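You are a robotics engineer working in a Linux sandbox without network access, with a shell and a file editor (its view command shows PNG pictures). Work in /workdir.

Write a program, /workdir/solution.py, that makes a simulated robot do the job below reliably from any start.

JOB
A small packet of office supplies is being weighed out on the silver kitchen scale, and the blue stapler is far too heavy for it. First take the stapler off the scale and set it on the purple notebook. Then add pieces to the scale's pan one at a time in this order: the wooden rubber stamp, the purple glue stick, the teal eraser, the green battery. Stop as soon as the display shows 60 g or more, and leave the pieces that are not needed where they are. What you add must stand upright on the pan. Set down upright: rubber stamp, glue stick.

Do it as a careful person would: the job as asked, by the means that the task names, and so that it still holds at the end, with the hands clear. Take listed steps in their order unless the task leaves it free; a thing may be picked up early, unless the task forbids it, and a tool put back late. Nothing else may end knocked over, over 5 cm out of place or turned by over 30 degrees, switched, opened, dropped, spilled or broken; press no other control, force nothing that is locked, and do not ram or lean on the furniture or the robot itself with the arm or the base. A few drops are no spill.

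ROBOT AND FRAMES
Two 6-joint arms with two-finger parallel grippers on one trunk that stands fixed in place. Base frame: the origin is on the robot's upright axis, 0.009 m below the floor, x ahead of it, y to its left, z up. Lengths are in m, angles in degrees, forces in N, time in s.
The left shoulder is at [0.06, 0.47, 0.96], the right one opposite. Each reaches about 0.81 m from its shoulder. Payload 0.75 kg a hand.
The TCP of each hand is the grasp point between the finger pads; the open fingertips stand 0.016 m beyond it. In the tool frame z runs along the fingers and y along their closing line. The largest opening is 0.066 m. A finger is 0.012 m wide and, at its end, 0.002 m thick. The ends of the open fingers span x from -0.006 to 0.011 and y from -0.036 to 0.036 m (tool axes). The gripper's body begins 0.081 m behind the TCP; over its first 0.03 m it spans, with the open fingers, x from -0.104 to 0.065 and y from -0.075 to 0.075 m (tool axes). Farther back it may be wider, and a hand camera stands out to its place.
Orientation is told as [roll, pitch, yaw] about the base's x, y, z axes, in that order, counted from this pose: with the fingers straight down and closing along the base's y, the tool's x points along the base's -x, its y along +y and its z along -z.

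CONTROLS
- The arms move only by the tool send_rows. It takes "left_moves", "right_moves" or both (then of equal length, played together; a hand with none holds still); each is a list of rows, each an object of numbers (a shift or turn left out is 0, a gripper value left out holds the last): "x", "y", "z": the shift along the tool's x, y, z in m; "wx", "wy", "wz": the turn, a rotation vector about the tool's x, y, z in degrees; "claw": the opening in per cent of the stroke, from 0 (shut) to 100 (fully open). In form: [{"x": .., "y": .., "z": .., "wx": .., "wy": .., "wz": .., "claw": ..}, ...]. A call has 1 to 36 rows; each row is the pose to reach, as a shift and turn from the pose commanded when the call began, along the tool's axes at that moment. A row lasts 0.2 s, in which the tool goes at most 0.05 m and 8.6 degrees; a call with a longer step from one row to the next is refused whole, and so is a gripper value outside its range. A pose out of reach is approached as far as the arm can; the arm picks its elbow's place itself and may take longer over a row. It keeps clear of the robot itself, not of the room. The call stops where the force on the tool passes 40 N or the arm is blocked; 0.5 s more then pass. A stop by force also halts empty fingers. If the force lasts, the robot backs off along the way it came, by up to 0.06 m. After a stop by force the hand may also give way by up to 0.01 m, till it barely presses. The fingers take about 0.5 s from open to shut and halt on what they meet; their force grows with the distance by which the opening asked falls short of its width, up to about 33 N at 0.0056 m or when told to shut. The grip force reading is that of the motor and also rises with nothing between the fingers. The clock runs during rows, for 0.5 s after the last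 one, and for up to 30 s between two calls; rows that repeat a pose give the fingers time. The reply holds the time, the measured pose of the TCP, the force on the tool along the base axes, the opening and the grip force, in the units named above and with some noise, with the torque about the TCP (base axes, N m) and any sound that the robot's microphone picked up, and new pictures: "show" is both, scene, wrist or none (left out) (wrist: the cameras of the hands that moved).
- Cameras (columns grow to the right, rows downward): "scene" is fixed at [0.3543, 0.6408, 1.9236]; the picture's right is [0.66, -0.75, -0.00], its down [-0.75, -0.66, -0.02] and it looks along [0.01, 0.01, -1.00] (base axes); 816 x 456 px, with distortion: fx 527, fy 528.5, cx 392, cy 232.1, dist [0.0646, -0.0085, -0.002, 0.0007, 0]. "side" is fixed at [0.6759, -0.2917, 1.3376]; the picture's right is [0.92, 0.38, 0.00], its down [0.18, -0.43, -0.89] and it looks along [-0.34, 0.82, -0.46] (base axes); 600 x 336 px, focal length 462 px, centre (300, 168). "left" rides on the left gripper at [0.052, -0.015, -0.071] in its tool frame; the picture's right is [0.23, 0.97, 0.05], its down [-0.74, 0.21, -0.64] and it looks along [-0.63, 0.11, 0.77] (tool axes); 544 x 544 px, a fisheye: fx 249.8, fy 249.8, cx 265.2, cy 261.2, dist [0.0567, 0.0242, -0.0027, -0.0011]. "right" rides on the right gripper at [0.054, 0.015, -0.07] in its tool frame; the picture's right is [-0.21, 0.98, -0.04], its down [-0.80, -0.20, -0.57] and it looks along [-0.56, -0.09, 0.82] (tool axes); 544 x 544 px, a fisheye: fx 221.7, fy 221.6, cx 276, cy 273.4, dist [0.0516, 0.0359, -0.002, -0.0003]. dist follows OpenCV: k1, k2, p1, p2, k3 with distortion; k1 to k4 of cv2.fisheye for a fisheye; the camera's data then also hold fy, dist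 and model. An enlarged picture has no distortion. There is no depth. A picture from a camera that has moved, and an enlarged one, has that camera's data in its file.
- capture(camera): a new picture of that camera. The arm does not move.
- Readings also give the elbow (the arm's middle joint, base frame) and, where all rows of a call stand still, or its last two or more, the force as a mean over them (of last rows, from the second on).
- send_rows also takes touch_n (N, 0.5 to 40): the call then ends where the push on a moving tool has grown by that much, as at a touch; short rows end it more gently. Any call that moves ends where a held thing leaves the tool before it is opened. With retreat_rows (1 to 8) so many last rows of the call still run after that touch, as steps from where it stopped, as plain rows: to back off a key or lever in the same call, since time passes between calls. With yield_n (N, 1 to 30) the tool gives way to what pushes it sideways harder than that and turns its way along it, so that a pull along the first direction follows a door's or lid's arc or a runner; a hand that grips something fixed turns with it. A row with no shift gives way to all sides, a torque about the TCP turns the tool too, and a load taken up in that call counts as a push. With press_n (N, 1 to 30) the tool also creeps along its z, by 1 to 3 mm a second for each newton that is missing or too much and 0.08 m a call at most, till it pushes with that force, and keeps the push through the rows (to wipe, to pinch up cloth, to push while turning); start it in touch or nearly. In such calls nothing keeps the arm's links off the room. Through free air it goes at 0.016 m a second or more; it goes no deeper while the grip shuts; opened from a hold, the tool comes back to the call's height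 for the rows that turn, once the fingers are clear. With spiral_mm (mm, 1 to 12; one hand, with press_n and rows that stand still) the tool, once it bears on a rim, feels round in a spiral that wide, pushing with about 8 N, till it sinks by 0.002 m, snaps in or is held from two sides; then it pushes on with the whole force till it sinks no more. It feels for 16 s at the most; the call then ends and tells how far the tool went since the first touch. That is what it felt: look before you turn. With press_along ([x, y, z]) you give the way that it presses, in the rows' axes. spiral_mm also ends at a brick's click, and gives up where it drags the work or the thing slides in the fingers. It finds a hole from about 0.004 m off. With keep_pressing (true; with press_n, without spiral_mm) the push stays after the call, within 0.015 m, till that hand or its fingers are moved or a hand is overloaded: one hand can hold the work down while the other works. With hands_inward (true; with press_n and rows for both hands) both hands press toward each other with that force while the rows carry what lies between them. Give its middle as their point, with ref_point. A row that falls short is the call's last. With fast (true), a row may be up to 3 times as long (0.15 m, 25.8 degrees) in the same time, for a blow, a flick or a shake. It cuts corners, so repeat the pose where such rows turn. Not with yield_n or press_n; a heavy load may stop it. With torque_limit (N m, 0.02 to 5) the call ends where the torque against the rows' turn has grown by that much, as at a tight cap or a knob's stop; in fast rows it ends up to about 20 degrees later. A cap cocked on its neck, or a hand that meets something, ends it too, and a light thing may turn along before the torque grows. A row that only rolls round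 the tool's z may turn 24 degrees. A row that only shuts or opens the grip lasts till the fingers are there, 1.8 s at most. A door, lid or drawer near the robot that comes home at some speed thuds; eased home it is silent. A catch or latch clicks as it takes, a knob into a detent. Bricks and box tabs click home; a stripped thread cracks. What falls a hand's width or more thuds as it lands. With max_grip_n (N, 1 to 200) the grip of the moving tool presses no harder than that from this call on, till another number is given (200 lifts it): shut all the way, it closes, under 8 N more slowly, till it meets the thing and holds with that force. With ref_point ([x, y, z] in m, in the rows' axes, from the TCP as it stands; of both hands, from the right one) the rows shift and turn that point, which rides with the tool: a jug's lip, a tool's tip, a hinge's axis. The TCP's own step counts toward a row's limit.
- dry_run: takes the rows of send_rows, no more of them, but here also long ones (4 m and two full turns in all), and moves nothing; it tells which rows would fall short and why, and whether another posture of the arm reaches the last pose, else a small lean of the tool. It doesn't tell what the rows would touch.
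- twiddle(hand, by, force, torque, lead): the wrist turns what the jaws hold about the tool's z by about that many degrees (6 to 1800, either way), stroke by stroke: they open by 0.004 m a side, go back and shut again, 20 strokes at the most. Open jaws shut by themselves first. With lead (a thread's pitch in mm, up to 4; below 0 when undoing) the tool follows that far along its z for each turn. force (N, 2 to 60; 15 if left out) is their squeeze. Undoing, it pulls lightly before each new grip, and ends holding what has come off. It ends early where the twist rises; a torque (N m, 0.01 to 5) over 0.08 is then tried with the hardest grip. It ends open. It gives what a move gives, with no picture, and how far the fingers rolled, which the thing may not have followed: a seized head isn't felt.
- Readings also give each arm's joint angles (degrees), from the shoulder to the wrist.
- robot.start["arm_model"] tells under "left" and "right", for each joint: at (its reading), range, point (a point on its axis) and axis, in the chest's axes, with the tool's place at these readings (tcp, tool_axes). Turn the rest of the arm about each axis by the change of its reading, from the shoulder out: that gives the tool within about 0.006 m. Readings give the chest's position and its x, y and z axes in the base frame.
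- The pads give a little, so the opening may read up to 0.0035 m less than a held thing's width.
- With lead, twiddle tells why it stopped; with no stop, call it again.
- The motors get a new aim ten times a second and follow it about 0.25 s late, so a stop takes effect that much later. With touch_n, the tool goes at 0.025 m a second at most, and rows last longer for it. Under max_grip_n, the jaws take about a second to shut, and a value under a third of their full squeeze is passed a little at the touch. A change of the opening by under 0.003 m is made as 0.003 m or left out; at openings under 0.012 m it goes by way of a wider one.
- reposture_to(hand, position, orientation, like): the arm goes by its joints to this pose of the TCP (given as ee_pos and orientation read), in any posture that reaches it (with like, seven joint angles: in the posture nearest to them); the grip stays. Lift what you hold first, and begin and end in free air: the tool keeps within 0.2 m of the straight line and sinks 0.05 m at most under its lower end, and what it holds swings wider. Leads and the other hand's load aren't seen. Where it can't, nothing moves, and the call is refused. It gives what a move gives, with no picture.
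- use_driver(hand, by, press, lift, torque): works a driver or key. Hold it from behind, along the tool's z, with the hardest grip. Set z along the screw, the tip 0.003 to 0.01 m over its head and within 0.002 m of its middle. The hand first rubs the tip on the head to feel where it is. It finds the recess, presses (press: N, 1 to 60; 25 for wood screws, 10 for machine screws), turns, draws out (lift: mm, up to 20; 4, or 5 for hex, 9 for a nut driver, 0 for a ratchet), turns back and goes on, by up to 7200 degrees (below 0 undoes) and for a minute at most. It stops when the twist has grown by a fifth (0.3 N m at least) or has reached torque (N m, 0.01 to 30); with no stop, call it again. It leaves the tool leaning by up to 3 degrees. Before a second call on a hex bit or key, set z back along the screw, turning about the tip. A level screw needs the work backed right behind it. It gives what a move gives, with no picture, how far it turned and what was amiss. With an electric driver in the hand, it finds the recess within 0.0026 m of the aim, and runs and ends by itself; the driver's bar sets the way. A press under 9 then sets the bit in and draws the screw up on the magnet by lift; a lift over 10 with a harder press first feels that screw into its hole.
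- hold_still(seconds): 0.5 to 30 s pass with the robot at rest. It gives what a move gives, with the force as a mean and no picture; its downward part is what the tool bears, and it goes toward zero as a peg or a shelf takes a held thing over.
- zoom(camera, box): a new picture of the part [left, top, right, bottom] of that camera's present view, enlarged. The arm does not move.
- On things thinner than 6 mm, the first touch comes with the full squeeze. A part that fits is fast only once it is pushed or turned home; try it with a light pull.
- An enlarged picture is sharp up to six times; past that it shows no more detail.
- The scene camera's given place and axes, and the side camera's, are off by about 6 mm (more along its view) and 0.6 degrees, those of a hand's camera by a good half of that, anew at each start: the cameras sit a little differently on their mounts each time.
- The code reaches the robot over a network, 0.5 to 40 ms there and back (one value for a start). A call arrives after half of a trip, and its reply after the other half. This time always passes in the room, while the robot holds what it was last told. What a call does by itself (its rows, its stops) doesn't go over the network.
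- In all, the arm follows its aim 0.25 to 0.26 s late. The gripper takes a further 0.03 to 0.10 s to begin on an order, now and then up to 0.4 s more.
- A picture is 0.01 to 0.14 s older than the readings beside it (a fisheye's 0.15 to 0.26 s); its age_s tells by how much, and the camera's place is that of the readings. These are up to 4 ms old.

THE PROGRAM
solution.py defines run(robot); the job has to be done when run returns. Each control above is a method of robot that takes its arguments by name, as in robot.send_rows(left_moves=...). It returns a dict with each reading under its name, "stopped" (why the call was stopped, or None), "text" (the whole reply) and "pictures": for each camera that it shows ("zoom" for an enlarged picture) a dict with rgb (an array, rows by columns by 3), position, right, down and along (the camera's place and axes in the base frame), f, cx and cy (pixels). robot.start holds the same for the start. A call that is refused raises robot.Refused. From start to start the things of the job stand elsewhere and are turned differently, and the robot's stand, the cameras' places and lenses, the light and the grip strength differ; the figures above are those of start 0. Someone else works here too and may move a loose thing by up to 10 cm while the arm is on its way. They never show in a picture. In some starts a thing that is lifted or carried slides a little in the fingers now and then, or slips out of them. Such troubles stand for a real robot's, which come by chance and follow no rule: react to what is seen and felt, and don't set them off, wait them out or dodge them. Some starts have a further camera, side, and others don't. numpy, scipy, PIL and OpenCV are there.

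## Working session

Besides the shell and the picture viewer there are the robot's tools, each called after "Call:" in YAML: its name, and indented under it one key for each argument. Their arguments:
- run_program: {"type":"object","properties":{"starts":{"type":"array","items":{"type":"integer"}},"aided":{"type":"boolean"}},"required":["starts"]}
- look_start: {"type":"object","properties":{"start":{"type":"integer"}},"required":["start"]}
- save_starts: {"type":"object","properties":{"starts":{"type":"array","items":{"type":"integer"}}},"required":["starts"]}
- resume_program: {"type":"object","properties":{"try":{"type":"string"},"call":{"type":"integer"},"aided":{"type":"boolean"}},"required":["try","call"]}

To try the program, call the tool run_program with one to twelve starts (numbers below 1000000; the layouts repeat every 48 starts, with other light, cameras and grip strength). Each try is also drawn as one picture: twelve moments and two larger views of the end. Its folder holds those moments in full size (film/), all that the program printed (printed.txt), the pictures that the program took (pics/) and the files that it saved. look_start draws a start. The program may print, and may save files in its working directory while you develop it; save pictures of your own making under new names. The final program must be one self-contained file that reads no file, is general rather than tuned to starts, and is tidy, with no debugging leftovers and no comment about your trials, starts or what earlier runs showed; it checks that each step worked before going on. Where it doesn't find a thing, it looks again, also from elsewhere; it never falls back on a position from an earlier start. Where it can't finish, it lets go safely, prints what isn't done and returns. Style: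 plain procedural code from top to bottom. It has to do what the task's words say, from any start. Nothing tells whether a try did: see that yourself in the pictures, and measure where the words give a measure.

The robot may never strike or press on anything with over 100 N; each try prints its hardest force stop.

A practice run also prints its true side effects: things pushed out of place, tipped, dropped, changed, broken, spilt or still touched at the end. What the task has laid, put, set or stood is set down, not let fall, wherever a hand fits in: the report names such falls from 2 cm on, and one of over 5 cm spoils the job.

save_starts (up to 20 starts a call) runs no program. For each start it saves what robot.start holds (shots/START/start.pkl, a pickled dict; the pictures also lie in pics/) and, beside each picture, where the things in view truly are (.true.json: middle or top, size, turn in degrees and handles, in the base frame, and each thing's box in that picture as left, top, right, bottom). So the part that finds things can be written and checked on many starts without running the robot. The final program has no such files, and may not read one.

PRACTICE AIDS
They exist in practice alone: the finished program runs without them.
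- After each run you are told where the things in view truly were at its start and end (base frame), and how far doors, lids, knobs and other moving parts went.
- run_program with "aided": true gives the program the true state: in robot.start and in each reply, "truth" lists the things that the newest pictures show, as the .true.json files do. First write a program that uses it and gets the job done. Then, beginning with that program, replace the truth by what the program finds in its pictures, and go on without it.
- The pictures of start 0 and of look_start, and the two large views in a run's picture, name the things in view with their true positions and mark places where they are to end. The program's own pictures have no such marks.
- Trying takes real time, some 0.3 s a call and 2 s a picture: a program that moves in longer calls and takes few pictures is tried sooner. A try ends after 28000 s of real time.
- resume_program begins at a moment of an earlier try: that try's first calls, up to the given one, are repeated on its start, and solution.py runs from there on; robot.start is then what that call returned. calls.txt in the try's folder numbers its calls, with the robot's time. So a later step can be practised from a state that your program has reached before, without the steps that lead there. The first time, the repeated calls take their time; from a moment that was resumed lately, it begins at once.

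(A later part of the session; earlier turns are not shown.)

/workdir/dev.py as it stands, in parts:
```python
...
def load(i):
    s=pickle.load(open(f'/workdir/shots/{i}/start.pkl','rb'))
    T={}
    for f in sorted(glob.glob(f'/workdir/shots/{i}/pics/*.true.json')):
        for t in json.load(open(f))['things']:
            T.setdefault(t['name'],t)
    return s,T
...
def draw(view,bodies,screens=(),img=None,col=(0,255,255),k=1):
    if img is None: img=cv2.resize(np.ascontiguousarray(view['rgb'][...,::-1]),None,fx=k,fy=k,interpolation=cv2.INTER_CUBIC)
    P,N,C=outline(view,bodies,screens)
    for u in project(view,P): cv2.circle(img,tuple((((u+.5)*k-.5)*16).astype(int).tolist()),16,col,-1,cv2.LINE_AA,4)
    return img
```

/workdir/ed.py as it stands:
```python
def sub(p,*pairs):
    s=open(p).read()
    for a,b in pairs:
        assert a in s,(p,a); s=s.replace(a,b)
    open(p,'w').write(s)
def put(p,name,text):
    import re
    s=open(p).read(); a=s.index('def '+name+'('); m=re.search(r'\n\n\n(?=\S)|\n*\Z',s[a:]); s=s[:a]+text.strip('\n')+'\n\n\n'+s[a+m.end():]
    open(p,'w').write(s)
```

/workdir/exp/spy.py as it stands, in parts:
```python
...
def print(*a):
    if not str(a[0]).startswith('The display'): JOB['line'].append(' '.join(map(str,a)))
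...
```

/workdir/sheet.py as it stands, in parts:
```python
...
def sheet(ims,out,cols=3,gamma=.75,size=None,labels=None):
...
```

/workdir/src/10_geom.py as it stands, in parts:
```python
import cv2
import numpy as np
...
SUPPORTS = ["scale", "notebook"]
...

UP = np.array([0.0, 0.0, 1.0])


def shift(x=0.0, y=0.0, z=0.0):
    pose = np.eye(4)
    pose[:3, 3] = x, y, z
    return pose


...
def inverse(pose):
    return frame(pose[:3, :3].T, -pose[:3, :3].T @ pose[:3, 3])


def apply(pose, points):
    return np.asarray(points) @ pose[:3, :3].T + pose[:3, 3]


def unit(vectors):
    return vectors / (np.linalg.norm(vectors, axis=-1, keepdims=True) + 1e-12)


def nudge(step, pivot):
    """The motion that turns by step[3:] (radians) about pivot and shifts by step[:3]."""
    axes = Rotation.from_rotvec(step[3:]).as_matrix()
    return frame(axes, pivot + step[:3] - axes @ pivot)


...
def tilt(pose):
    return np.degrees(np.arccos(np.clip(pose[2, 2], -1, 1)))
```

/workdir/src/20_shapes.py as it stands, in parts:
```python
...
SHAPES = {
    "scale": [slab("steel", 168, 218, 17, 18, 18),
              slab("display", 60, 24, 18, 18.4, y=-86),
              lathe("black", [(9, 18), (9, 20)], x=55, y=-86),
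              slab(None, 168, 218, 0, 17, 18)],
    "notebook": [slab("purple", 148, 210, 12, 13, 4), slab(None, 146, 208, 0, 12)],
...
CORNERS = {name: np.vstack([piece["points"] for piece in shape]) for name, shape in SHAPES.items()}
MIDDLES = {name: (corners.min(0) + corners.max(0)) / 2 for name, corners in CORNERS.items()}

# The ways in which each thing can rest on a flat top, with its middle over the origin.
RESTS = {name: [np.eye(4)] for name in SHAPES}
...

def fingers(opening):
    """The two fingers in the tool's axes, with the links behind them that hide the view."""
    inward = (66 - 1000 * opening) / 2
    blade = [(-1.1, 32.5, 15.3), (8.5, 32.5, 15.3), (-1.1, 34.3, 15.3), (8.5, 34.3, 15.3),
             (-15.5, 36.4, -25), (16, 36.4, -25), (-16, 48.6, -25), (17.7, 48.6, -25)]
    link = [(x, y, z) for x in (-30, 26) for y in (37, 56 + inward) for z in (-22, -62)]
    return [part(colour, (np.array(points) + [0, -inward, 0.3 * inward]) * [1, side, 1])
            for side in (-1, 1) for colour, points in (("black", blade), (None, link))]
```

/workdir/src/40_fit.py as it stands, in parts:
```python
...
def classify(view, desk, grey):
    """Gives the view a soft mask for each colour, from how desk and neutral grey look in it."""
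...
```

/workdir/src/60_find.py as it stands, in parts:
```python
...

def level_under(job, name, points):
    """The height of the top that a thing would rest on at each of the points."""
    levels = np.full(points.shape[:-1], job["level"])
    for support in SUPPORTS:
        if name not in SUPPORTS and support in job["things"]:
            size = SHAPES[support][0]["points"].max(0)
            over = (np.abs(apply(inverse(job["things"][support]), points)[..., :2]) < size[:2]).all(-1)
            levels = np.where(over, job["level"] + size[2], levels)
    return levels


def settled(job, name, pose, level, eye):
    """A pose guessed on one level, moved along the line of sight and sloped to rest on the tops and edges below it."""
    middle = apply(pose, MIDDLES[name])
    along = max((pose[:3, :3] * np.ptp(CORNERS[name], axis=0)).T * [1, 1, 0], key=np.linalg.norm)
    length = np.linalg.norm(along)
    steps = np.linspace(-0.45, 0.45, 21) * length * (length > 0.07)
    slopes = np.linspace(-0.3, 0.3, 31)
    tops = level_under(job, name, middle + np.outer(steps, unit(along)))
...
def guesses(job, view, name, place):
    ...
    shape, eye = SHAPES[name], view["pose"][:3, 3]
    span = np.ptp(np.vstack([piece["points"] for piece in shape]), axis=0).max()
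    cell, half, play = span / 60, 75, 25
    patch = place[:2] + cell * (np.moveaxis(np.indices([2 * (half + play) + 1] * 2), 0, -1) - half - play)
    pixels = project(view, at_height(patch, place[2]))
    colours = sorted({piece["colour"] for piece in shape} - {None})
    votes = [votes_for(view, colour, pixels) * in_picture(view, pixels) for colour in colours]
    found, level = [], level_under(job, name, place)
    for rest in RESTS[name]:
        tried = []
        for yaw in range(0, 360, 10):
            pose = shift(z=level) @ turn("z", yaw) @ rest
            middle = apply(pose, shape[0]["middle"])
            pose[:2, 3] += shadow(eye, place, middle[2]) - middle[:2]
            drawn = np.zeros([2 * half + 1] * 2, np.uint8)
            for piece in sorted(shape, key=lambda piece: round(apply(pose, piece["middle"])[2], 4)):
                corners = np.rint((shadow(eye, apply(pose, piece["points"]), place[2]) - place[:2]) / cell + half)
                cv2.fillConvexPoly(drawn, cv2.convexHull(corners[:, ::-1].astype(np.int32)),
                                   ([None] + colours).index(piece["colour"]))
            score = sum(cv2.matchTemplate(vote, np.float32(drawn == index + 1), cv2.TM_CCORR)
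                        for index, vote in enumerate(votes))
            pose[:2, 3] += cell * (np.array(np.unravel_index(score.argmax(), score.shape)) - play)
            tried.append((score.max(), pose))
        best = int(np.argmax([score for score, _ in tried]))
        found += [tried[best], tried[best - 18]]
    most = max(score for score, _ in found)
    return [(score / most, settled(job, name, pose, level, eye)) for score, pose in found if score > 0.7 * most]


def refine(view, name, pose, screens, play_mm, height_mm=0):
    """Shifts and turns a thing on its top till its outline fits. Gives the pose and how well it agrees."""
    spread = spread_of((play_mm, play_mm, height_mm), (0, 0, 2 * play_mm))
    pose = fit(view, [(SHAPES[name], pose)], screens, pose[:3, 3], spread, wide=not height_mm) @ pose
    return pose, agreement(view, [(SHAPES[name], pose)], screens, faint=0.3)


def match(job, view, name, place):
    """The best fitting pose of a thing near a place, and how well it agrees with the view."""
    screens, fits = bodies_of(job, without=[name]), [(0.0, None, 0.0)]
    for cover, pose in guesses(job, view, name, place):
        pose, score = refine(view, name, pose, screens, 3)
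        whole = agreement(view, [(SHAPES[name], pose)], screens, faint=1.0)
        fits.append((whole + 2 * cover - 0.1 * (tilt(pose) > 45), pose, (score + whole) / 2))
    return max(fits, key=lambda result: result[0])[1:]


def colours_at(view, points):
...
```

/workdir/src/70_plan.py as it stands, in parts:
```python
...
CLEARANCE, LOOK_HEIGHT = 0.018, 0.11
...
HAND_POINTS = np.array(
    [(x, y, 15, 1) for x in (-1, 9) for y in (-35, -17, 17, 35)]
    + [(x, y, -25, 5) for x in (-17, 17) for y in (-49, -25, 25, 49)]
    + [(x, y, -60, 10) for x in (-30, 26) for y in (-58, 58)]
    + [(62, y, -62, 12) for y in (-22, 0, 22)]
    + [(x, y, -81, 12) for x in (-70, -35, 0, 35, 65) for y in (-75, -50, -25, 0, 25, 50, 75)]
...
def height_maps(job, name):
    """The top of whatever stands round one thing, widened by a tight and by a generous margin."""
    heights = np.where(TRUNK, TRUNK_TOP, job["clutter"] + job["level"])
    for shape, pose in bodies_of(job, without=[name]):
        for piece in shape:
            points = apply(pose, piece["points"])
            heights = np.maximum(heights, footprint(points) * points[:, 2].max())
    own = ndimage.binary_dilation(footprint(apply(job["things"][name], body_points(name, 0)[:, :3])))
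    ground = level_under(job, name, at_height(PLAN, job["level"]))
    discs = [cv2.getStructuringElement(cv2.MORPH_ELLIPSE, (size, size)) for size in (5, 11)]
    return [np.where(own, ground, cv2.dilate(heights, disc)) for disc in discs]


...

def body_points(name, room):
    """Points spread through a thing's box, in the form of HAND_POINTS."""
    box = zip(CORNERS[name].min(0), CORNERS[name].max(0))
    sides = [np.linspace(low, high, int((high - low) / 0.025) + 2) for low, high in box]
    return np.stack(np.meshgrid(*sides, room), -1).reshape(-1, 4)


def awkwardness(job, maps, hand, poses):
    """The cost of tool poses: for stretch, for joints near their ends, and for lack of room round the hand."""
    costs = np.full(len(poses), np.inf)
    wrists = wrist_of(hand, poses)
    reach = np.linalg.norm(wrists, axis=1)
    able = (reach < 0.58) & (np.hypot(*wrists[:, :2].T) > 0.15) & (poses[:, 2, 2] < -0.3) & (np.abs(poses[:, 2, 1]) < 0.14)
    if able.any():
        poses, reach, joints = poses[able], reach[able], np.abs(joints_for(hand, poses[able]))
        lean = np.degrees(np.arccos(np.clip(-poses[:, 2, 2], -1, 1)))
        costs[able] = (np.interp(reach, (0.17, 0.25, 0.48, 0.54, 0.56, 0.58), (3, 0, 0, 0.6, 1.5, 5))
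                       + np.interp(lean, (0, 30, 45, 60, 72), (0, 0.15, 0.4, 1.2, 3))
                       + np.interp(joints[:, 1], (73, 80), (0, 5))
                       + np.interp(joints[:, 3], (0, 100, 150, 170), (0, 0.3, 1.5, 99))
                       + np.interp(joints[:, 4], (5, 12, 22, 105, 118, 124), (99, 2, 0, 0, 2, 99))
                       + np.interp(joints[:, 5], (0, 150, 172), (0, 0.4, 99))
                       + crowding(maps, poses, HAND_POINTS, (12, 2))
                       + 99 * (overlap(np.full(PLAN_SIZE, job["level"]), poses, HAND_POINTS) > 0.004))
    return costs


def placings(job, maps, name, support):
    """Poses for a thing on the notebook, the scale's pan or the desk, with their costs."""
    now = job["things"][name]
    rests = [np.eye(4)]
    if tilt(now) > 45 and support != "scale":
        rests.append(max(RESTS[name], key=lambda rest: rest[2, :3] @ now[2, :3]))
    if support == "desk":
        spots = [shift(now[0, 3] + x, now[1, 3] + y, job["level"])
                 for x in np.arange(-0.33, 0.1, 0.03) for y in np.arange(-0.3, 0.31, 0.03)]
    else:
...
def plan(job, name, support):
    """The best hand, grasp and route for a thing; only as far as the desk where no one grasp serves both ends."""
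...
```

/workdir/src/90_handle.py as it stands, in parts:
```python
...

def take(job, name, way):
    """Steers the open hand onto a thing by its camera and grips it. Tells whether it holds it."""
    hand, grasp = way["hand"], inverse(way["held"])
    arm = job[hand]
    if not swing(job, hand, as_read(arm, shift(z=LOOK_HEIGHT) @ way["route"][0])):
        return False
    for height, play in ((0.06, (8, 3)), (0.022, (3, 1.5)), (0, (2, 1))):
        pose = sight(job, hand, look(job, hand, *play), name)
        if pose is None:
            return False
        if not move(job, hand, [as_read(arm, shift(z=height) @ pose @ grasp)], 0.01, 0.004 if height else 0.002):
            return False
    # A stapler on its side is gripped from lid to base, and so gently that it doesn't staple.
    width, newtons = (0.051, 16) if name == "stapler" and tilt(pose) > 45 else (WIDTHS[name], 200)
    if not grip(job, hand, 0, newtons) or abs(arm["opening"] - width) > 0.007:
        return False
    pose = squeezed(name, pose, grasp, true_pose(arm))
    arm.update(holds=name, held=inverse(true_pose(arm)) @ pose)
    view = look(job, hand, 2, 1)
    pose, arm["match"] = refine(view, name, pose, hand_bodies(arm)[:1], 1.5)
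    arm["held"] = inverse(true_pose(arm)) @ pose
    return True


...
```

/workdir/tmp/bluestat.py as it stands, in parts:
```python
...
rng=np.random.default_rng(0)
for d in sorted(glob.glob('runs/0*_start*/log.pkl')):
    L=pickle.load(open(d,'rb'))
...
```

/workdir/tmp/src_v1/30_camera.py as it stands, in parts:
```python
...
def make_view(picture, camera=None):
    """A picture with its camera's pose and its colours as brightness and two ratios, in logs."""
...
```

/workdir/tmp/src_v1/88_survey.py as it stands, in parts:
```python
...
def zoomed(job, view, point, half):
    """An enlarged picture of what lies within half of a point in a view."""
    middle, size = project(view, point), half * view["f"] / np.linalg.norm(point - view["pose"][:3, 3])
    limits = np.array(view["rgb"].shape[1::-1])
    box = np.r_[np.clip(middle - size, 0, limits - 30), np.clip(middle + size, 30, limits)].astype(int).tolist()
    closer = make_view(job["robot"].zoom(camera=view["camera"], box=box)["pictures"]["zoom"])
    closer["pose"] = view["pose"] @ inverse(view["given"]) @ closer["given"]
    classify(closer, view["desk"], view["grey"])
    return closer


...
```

View /workdir/tmp/a.png

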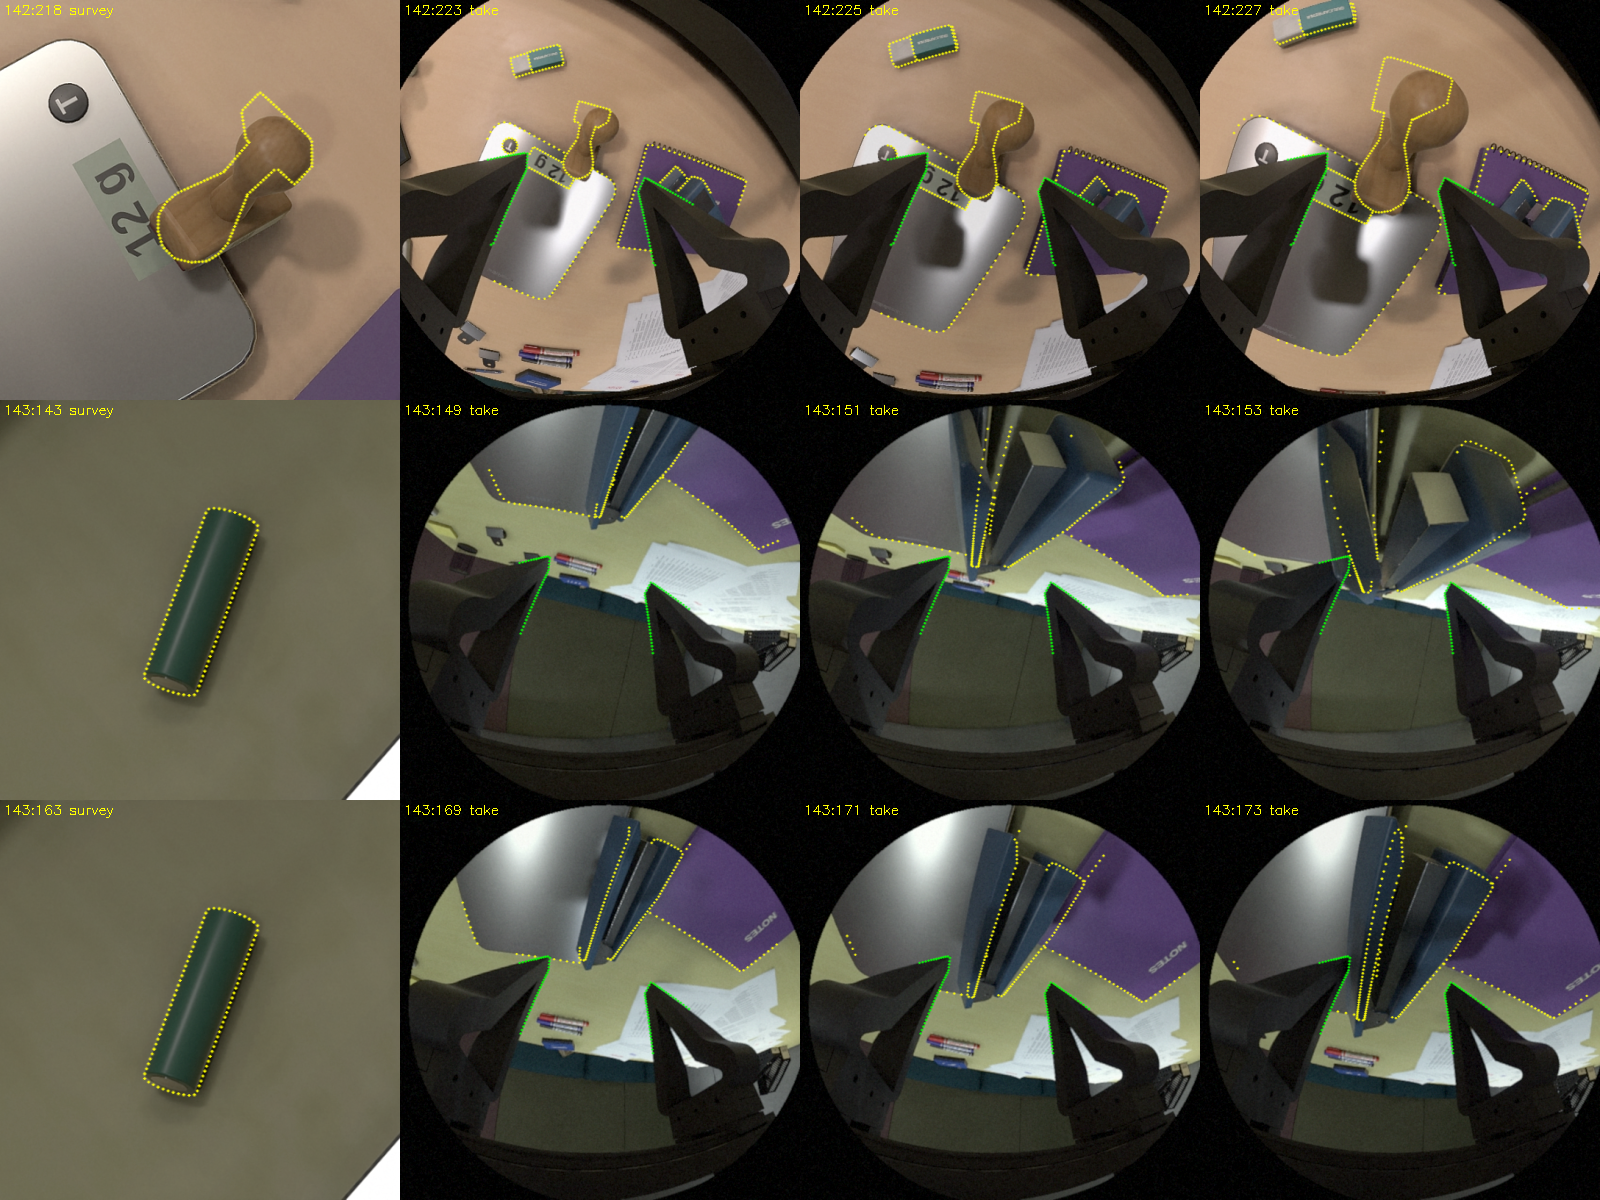

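```bash
cd /workdir && python - <<'E'
from ed import *
sub('src/20_shapes.py',
('''MIDDLES = {name: (corners.min(0) + corners.max(0)) / 2 for name, corners in CORNERS.items()}
''',''),
('''def fingers(opening):''','''def box_points(name, spacing=0.025):
    """Points spread through a thing's box."""
    box = zip(CORNERS[name].min(0), CORNERS[name].max(0))
    sides = [np.linspace(low, high, int((high - low) / spacing) + 2) for low, high in box]
    return np.stack(np.meshgrid(*sides), -1).reshape(-1, 3)


def solid_points(name):
    """Points spread closely through the thing itself."""
    points = box_points(name, 0.003)
    outside = [(points @ piece["planes"][:, :3].T + piece["planes"][:, 3]).max(1) for piece in SHAPES[name]]
    return points[np.min(outside, 0) < 0.0005]


def fingers(opening):'''))
put('src/60_find.py','level_under','''
def level_under(job, name, points):
    """The height of the top that a thing would rest on at each of the points."""
    levels = np.full(points.shape[:-1], job["level"])
    for support in SUPPORTS:
        if name not in SUPPORTS and support in job["things"]:
            size = SHAPES[support][0]["points"].max(0)
            over = (np.abs(apply(inverse(job["things"][support]), points)[..., :2]) < size[:2] - 0.003).all(-1)
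            levels = np.where(over, job["level"] + size[2], levels)
    return levels


def slopes_near(job, name, place):
    """No slope, and near an edge of the scale or the notebook also that of a thing which leans over it."""
    tops = level_under(job, name, place + 0.055 * COMPASS)
    leaning = nudge(np.r_[0, 0, 0, 0.4 * np.cross(unit(tops @ COMPASS), UP)], np.zeros(3))
    return [np.eye(4), leaning] if np.ptp(tops) else [np.eye(4)]
''')
put('src/60_find.py','settled','''
def settled(job, name, pose, eye):
    """A pose, tipped and moved along the line of sight till the thing rests on the tops and edges below it."""
    points = solid_points(name)
    for _ in range(14):
        middle = apply(pose, points.mean(0))
        tipped = [pose] + [nudge(np.r_[0, 0, 0, 0.04 * axis], middle) @ pose for axis in COMPASS]
        rises = [(level_under(job, name, spots) - spots[:, 2]).max() for spots in (apply(each, points) for each in tipped)]
        best = int(np.argmin(rises)) if min(rises) < rises[0] - 0.0001 else 0
        pose = shift(*rises[best] * (eye - middle) / (eye - middle)[2]) @ tipped[best]
        if best == 0 and abs(rises[0]) < 0.001:
            break
    return pose
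''')
sub('src/10_geom.py',('UP = np.array([0.0, 0.0, 1.0])','UP = np.array([0.0, 0.0, 1.0])\nCOMPASS = np.array([(np.cos(angle), np.sin(angle), 0) for angle in np.radians(np.arange(0, 360, 22.5))])'))
sub('src/60_find.py',
('''    for rest in RESTS[name]:
''','''    for rest, slope in product(RESTS[name], slopes_near(job, name, place)):
'''),
('shift(z=level) @ turn','shift(z=level) @ slope @ turn'),
('settled(job, name, pose, level, eye))','pose)'),
('''        pose, score = refine(view, name, pose, screens, 3)
''','''        pose, score = refine(view, name, pose, screens, 3)
        for _ in range(0 if name in SUPPORTS else 2):
            resting = settled(job, name, pose, view["pose"][:3, 3])
            if np.abs(resting - pose).max() > 1e-4:
                pose, score = refine(view, name, resting, screens, 3)
'''))
sub('src/10_geom.py',('import cv2','from itertools import product\n\nimport cv2'))
put('src/70_plan.py','body_points','''
def body_points(name, room):
    """Points spread through a thing's box, in the form of HAND_POINTS."""
    return np.insert(box_points(name), 3, room, axis=1)
''')
sub('src/70_plan.py',
('body_points(name, 0)[:, :3]','box_points(name)'),
('(np.abs(poses[:, 2, 1]) < 0.14)','(np.abs(poses[:, 2, 1]) < 0.6)'),
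('''                       + np.interp(joints[:, 1], (73''','''                       + np.interp(np.abs(poses[:, 2, 1]), (0.14, 0.2, 0.6), (0, 1, 3))
                       + np.interp(joints[:, 1], (73'''))
sub('src/88_survey.py',('body_points(name, 0)[:, :3]','box_points(name)'))
sub('src/90_handle.py',
('def take(job','''def over(pose, height):
    """A tool pose raised in the plane between its fingers."""
    return shift(*height * unit(UP - pose[2, 1] * pose[:3, 1])) @ pose


def take(job'''),
('shift(z=LOOK_HEIGHT) @ way["route"][0]','over(way["route"][0], LOOK_HEIGHT)'),
('shift(z=height) @ pose @ grasp','over(pose @ grasp, height)'))
E
cat > tmp/rem2.py <<'E'
from dev import *
import sys,time
ims=[];lab=[]
for a in sys.argv[1:]:
    run,name,idx=a.split(':'); name=next(n for n in SHAPES if n.startswith(name)); d=sorted(glob.glob(f'runs/*{run}'))[-1]; L=pickle.load(open(d+'/log.pkl','rb')); idx=int(idx)
    S=L[idx-1][3]; r=max((x[3] for x in L[max(idx-13,0):idx] if x[3].get('match',[0])[0]==name),key=lambda r:r['match'][2][1])
    job=dict(S['survey']); order=list(SHAPES); job['things']={a:b for a,b in job['things'].items() if order.index(a)<order.index(name)}
    z=make_view(r['pictures']['zoom']); classify(z,**S['scene']); t=time.time(); p,sc=match(job,z,name,r['match'][1]); t=time.time()-t
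    im=draw(z,[(SHAPES[name],p)]); H,W=im.shape[:2]; ims.append(im[:,(W-H)//2:(W+H)//2]); lab.append('%s %.2f>%.2f t%.0f'%(a,r['match'][2][1],sc,tilt(p)))
    job=dict(S['survey'],clutter=S['clutter'],bare=S['bare'],missed=[],halted=[],eye=z['pose'][:3,3]); job['things'][name]=p; t1=time.time(); b=plan(job,name,'notebook' if name=='stapler' else 'scale')
    print(lab[-1],'%.1fs plan %.1fs'%(t,time.time()-t1),b and (b['hand'],round(b['cost'],1),b['direct']))
sheet(ims,'tmp/a.png',4,size=400,labels=lab)
E
python -c "exec(open('tmp/rem2.py').read())" 142:stam:221 143:stap:147 143:stap:190 013_start124:stap:36 133:stap:74 137:stap:41 138:glue:199 137:stam:110 136:stap:39 138:stap:45 136:glue:211 139:stam:109
```

```text
142:stam:221 0.59>0.63 t21 1.0s plan 0.2s ('left', np.float64(4.6), True)
143:stap:147 0.60>0.67 t120 1.5s plan 0.5s ('left', np.float64(7.4), True)
143:stap:190 0.59>0.48 t97 1.5s plan 0.5s ('left', np.float64(7.7), True)
013_start124:stap:36 0.61>0.65 t89 0.4s plan 0.6s ('left', np.float64(6.8), True)
133:stap:74 0.74>0.77 t4 0.8s plan 0.3s ('left', np.float64(1.4), True)
137:stap:41 0.58>0.91 t13 1.0s plan 0.3s ('left', np.float64(2.4), True)
138:glue:199 0.64>0.64 t90 0.9s plan 0.4s ('left', np.float64(8.1), True)
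137:stam:110 0.77>0.79 t88 0.5s plan 0.8s ('left', np.float64(5.9), True)
136:stap:39 0.87>0.87 t0 0.5s plan 0.3s ('left', np.float64(1.8), True)
138:stap:45 0.94>0.94 t0 0.5s plan 0.3s ('left', np.float64(1.1), True)
136:glue:211 0.98>0.98 t90 0.4s plan 0.4s ('right', np.float64(11.7), True)
139:stam:109 0.83>0.95 t88 0.4s plan 1.8s ('right', np.float64(8.6), False)
```

View /workdir/tmp/a.png

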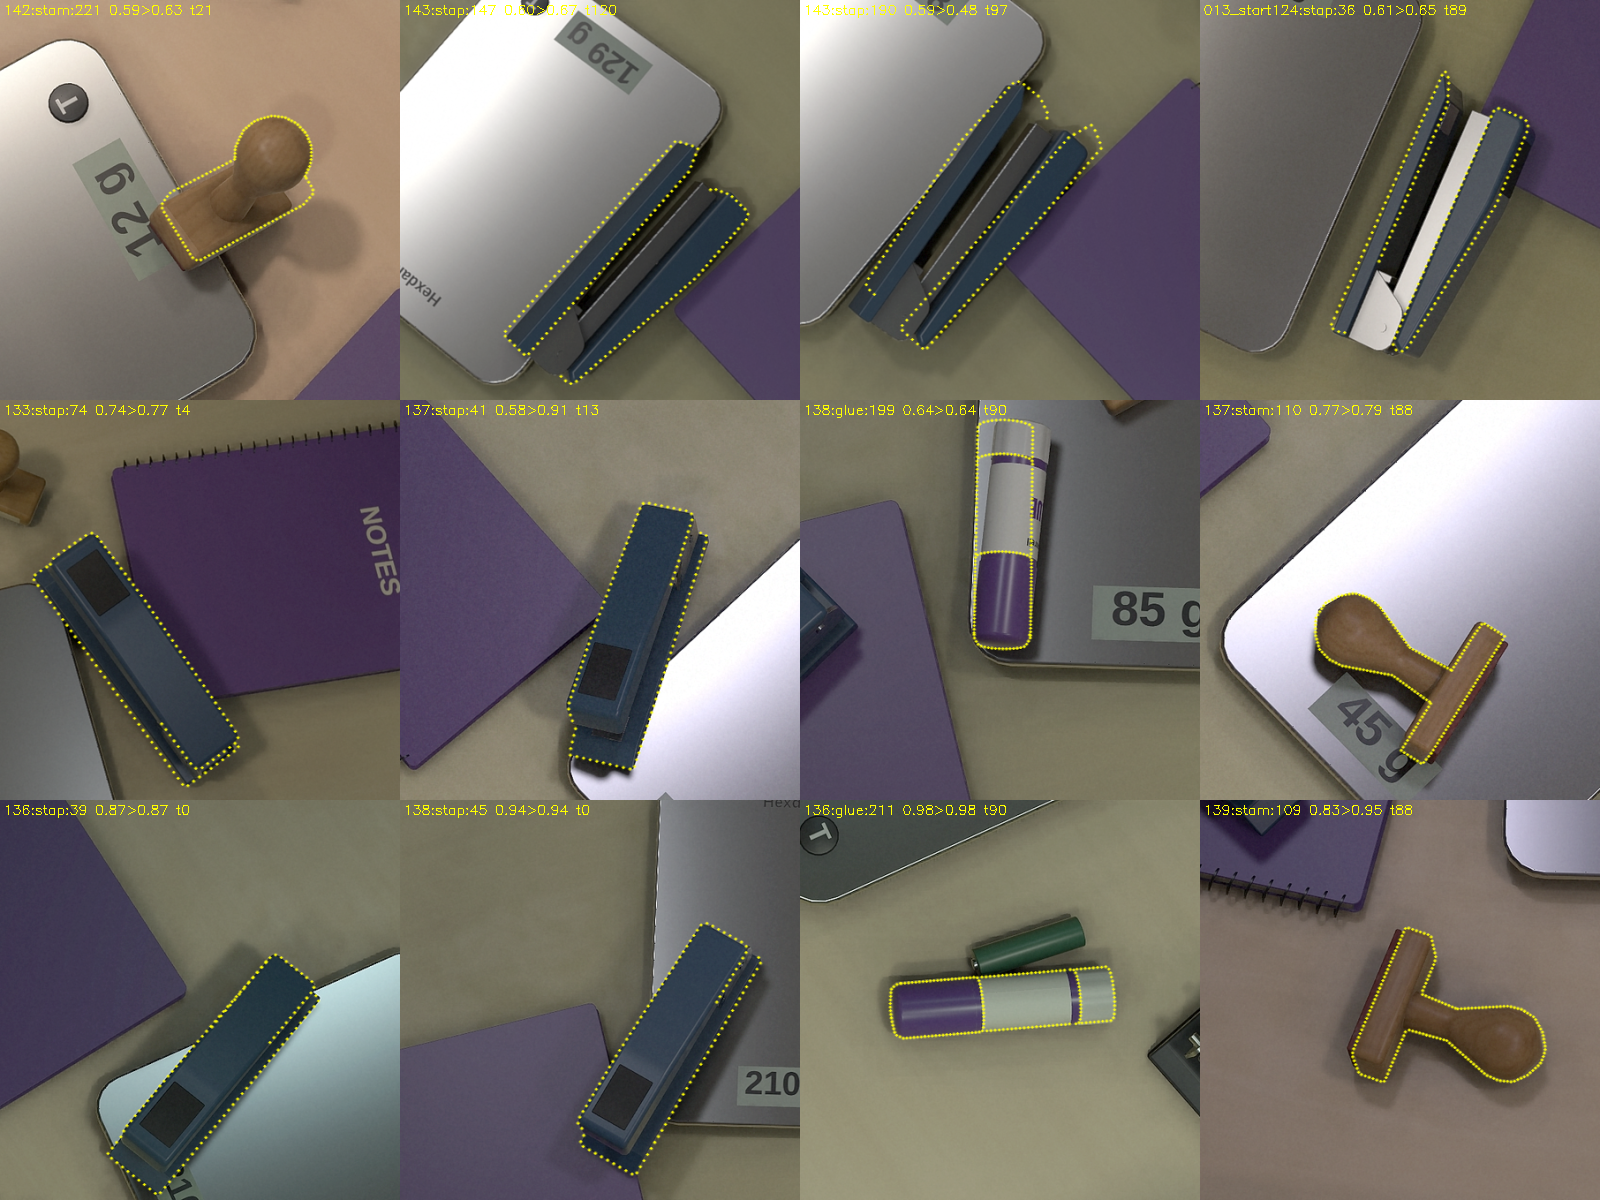

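```bash
cd /workdir && ls && cat mk.sh && wc -l src/* && cat src/10_geom.py src/20_shapes.py src/30_camera.py
```

```text
an1.py
an2.py
an3.py
an4.py
an5.py
an6.py
an7.py
an8.py
dev.py
ed.py
exp
masks.py
mk.sh
pics
runs
sheet.py
shots
show.py
solution.py
src
start0
tmp
trace.py
#!/bin/sh
cd /workdir; cat src/*.py $1 > solution.py; python -c "import solution"
   77 src/10_geom.py
   86 src/20_shapes.py
  111 src/30_camera.py
  133 src/40_fit.py
  147 src/50_arm.py
  158 src/60_find.py
  211 src/70_plan.py
   91 src/80_look.py
   43 src/85_display.py
  115 src/88_survey.py
  149 src/90_handle.py
   60 src/95_run.py
 1381 total
from itertools import product

import cv2
import numpy as np
from scipy import ndimage
from scipy.spatial import ConvexHull
from scipy.spatial.transform import Rotation

PIECES = ["stamp", "glue stick", "eraser", "battery"]
SUPPORTS = ["scale", "notebook"]
ENOUGH = 60

# ---------------------------------------------------------------- poses

UP = np.array([0.0, 0.0, 1.0])
COMPASS = np.array([(np.cos(angle), np.sin(angle), 0) for angle in np.radians(np.arange(0, 360, 22.5))])


def shift(x=0.0, y=0.0, z=0.0):
    pose = np.eye(4)
    pose[:3, 3] = x, y, z
    return pose


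def turn(axis, degrees):
    i, j = {"x": (1, 2), "y": (2, 0), "z": (0, 1)}[axis]
    c, s = np.cos(np.radians(degrees)), np.sin(np.radians(degrees))
    pose = np.eye(4)
    pose[i, i], pose[i, j], pose[j, i], pose[j, j] = c, -s, s, c
    return pose


def frame(axes, origin):
    pose = np.eye(4)
    pose[:3, :3], pose[:3, 3] = axes, origin
    return pose


def inverse(pose):
    return frame(pose[:3, :3].T, -pose[:3, :3].T @ pose[:3, 3])


def apply(pose, points):
    return np.asarray(points) @ pose[:3, :3].T + pose[:3, 3]


def unit(vectors):
    return vectors / (np.linalg.norm(vectors, axis=-1, keepdims=True) + 1e-12)


def nudge(step, pivot):
    """The motion that turns by step[3:] (radians) about pivot and shifts by step[:3]."""
    axes = Rotation.from_rotvec(step[3:]).as_matrix()
    return frame(axes, pivot + step[:3] - axes @ pivot)


def difference(a, b):
    """The shift and the turn (radians) that lead from pose a to pose b."""
    return np.r_[b[:3, 3] - a[:3, 3], Rotation.from_matrix(b[:3, :3] @ a[:3, :3].T).as_rotvec()]


def between(a, b, share):
    return nudge(share * difference(a, b), a[:3, 3]) @ a


def wrap(degrees):
    return (degrees + 180.0) % 360.0 - 180.0


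def bearing(vector):
    return np.degrees(np.arctan2(vector[1], vector[0]))


def tilt(pose):
    return np.degrees(np.arccos(np.clip(pose[2, 2], -1, 1)))


# ---------------------------------------------------------------- shapes
# A shape is a list of convex parts. Sizes are given in mm from the middle of the foot.


def part(colour, points):
    points = np.asarray(points, float) / 1000
    hull = ConvexHull(points)
    points = points[hull.vertices]
    middle = (points.min(0) + points.max(0)) / 2
    return {"colour": colour, "points": points, "planes": np.unique(hull.equations.round(6), axis=0),
            "middle": middle, "radius": np.linalg.norm(points - middle, axis=1).max()}


def slab(colour, length, width, low, high, corner=0.5, x=0, y=0):
    arc = np.radians([0, 30, 60, 90] if corner > 1 else [45])
    return part(colour, [(x + i * (length / 2 - corner + corner * np.cos(a)),
                          y + j * (width / 2 - corner + corner * np.sin(a)), z)
                         for i in (-1, 1) for j in (-1, 1) for a in arc for z in (low, high)])


def lathe(colour, profile, x=0, y=0):
    return part(colour, [(x + r * np.cos(a), y + r * np.sin(a), z)
                         for r, z in profile for a in np.radians(np.arange(0, 360, 22.5))])


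def prism(colour, width, profile, rounding=0):
    ball = rounding * unit(np.indices((3, 3, 3)).reshape(3, -1).T - 1)
    return part(colour, np.vstack([ball + (i * (width / 2 - rounding), y, z) for y, z in profile for i in (-1, 1)]))


SHAPES = {
    "scale": [slab("steel", 168, 218, 17, 18, 18),
              slab("display", 60, 24, 18, 18.4, y=-86),
              lathe("black", [(9, 18), (9, 20)], x=55, y=-86),
              slab(None, 168, 218, 0, 17, 18)],
    "notebook": [slab("purple", 148, 210, 12, 13, 4), slab(None, 146, 208, 0, 12)],
    "stapler": [prism("blue", 31, [(-66.5, 38), (-66.5, 52.5), (-22, 52.5), (67.5, 38.5), (67.5, 37.5)], 3.5),
                prism("blue", 38, [(-75, 0), (-75, 2), (-62, 7), (75, 7.5), (75, 0)]),
                slab(None, 22, 32, 55, 56.2, y=-42),
                prism(None, 20, [(-63, 21), (-63, 35), (66, 35), (66, 21)]),
                prism(None, 29, [(35, 10), (55, 32), (73, 32), (74, 10)])],
    "stamp": [lathe("wood", [(7.2, 36), (12.5, 50), (15.6, 57), (16.1, 63), (14.6, 69), (10, 74), (4, 77.5)]),
              lathe("wood", [(8.5, 15), (7.2, 36)]),
              slab("wood", 62, 30.5, 4, 15, 3),
              slab(None, 58, 27, 0, 4)],
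    "glue stick": [lathe("cap top", [(12.2, 92), (12.2, 93), (10.5, 96), (5, 97)]),
                   lathe("cap wall", [(12.2, 58), (12.2, 92)]),
                   lathe("white", [(12, 0), (12, 58)]),
                   lathe("trim", [(12.1, 15), (12.1, 18)])],
    "eraser": [slab("teal", 39, 22.5, 0, 12, x=-10), slab("white", 62, 21.5, 0, 11.5)],
    "battery": [lathe("green", [(7.2, 0), (7.2, 49.5)])],
}
CORNERS = {name: np.vstack([piece["points"] for piece in shape]) for name, shape in SHAPES.items()}

# The ways in which each thing can rest on a flat top, with its middle over the origin.
RESTS = {name: [np.eye(4)] for name in SHAPES}
RESTS["stapler"] += [shift(z=0.019) @ turn("y", side) @ shift(z=-0.025) for side in (-95, 95)]
RESTS["stamp"] += [shift(z=0.016) @ turn("x", 90) @ shift(z=-0.035), shift(z=0.024) @ turn("y", 108) @ shift(z=-0.035)]
RESTS["glue stick"] += [shift(z=0.0122) @ turn("y", 90) @ shift(z=-0.048)]
RESTS["battery"] += [shift(z=0.0072) @ turn("y", 90) @ shift(z=-0.025)]


def box_points(name, spacing=0.025):
    """Points spread through a thing's box."""
    box = zip(CORNERS[name].min(0), CORNERS[name].max(0))
    sides = [np.linspace(low, high, int((high - low) / spacing) + 2) for low, high in box]
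    return np.stack(np.meshgrid(*sides), -1).reshape(-1, 3)


def solid_points(name):
    """Points spread closely through the thing itself."""
    points = box_points(name, 0.003)
    outside = [(points @ piece["planes"][:, :3].T + piece["planes"][:, 3]).max(1) for piece in SHAPES[name]]
    return points[np.min(outside, 0) < 0.0005]


def fingers(opening):
    """The two fingers in the tool's axes, with the links behind them that hide the view."""
    inward = (66 - 1000 * opening) / 2
    blade = [(-1.1, 32.5, 15.3), (8.5, 32.5, 15.3), (-1.1, 34.3, 15.3), (8.5, 34.3, 15.3),
             (-15.5, 36.4, -25), (16, 36.4, -25), (-16, 48.6, -25), (17.7, 48.6, -25)]
    link = [(x, y, z) for x in (-30, 26) for y in (37, 56 + inward) for z in (-22, -62)]
    return [part(colour, (np.array(points) + [0, -inward, 0.3 * inward]) * [1, side, 1])
            for side in (-1, 1) for colour, points in (("black", blade), (None, link))]


# ---------------------------------------------------------------- cameras


def make_view(picture, camera=None):
    """A picture with its camera's pose and its colours as brightness and two ratios, in logs."""
    view = dict(picture, camera=camera)
    axes = np.array([picture["right"], picture["down"], picture["along"]]).T
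    view["pose"] = view["given"] = frame(Rotation.from_matrix(axes).as_matrix(), picture["position"])
    logs = np.log(cv2.GaussianBlur(picture["rgb"].astype(np.float32), (0, 0), 0.7) + 8)
    view["colours"] = np.dstack([logs.mean(2), logs[..., 0] - logs[..., 1], logs[..., 2] - logs[..., 1]])
    return view


def project(view, points):
    x, y, z = np.moveaxis(apply(inverse(view["pose"]), points), -1, 0)
    if view.get("model") == "fisheye":
        r = np.hypot(x, y) + 1e-12
        angle = np.minimum(np.arctan2(r, z), 1.7)
        gain = angle * np.polyval([*view["dist"][::-1], 1], angle ** 2) / r
        u, v = x * gain, y * gain
    else:
        k1, k2, p1, p2, k3 = view.get("dist", np.zeros(5))
        x, y = x / np.maximum(z, 1e-3), y / np.maximum(z, 1e-3)
        rr = np.minimum(x * x + y * y, 2.0)
        gain = np.polyval([k3, k2, k1, 1], rr)
        u = x * gain + 2 * p1 * x * y + p2 * (rr + 2 * x * x)
        v = y * gain + 2 * p2 * x * y + p1 * (rr + 2 * y * y)
    return np.stack([view["cx"] + view["f"] * u, view["cy"] + view.get("fy", view["f"]) * v], -1)


def in_picture(view, pixels, margin=2):
    rows, columns = view["rgb"].shape[:2]
    inside = ((pixels >= margin) & (pixels <= [columns - 1 - margin, rows - 1 - margin])).all(-1)
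    if view.get("model") == "fisheye":
        inside &= np.linalg.norm(pixels - [view["cx"], view["cy"]], axis=-1) < 1.12 * view["f"] - margin
    return inside


def sample(image, pixels):
    pixels = np.asarray(pixels, np.float32)
    if pixels.ndim == 2:
        return sample(image, pixels[None])[0]
    return cv2.remap(image, pixels, None, cv2.INTER_LINEAR, borderMode=cv2.BORDER_REPLICATE)


def first_hit(piece, eye, targets):
    """Where rays from the eye enter a convex part, as a share of the way to their targets."""
    rays = targets - eye
    hit = np.full(len(rays), np.inf)
    to_middle = piece["middle"] - eye
    near = to_middle @ to_middle - (unit(rays) @ to_middle) ** 2 < piece["radius"] ** 2
    if near.any():
        slope = rays[near] @ piece["planes"][:, :3].T + 1e-15
        share = -(piece["planes"][:, :3] @ eye + piece["planes"][:, 3]) / slope
        enter = np.where(slope < 0, share, -np.inf).max(1)
        leave = np.where(slope > 0, share, np.inf).min(1)
        hit[near] = np.where((enter < leave) & (enter > 0), enter, np.inf)
    return hit


def silhouette(piece, eye, spacing):
    """Points along a part's outline as the eye sees it, and the outward direction at each."""
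    rays = piece["points"] - eye
    ahead = unit(unit(rays).mean(0))
    depth = rays @ ahead
    if depth.min() < 0.005:
        return np.zeros((0, 3)), np.zeros((0, 3))
    across = unit(np.cross(ahead, np.eye(3)[np.abs(ahead).argmin()]))
    flat = np.stack([rays @ across, rays @ np.cross(ahead, across)], 1) / depth[:, None]
    ring = rays[cv2.convexHull(flat.astype(np.float32), returnPoints=False)[:, 0]]
    following = np.roll(ring, -1, 0)
    ends = np.r_[0, np.cumsum(np.linalg.norm(unit(following) - unit(ring), axis=1))]
    count = int(np.clip(ends[-1] / spacing, 16, 90))
    place = np.interp((np.arange(count) + 0.5) / count * ends[-1], ends, np.arange(len(ends)))
    edge = place.astype(int)
    outward = unit(np.cross(following, ring))
    return eye + ring[edge] + (following - ring)[edge] * (place - edge)[:, None], outward[edge]


def colour_from(piece, pose, eye):
    """A part's colour. The glossy cap is all purple from the side; from above, its wall mirrors the desk."""
    if piece["colour"] in ("cap top", "cap wall") and unit(apply(inverse(pose), eye) - 0.075 * UP)[2] < 0.87:
        return "purple"
    return piece["colour"]


def outline(view, bodies, screens=()):
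    """The visible outline of bodies (pairs of shape and pose): points, outward directions, colours."""
    eye = view["pose"][:3, 3]
    parts = [(piece, pose) for shape, pose in bodies for piece in shape]
    points, outward, owner = [np.zeros((0, 3))], [np.zeros((0, 3))], []
    for index, (piece, pose) in enumerate(parts):
        if piece["colour"]:
            spots, normals = silhouette(piece, apply(inverse(pose), eye), 4 / view["f"])
            points.append(apply(pose, spots))
            outward.append(normals @ pose[:3, :3].T)
            owner += [index] * len(spots)
    points, outward, owner = np.vstack(points), np.vstack(outward), np.array(owner, int)
    parts += [(piece, pose) for shape, pose in screens for piece in shape]
    colours = np.array([colour_from(piece, pose, eye) for piece, pose in parts], object)
    keep = in_picture(view, project(view, points))
    points, outward, owner = points[keep], outward[keep], owner[keep]
    aside = outward * np.linalg.norm(points - eye, axis=1, keepdims=True) * 1.5 / view["f"]
    probes = np.vstack([points - aside, points + aside])
    hits = np.array([first_hit(piece, apply(inverse(pose), eye), apply(inverse(pose), probes)) for piece, pose in parts])
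    inside, outside = np.split(hits, 2, axis=1)
    keep = (colours[inside.argmin(0)] == colours[owner]) & (outside.min(0) > 0.99)
    keep &= np.isinf(outside.min(0)) | (colours[outside.argmin(0)] != colours[owner])
    return points[keep], outward[keep], colours[owner[keep]]
```

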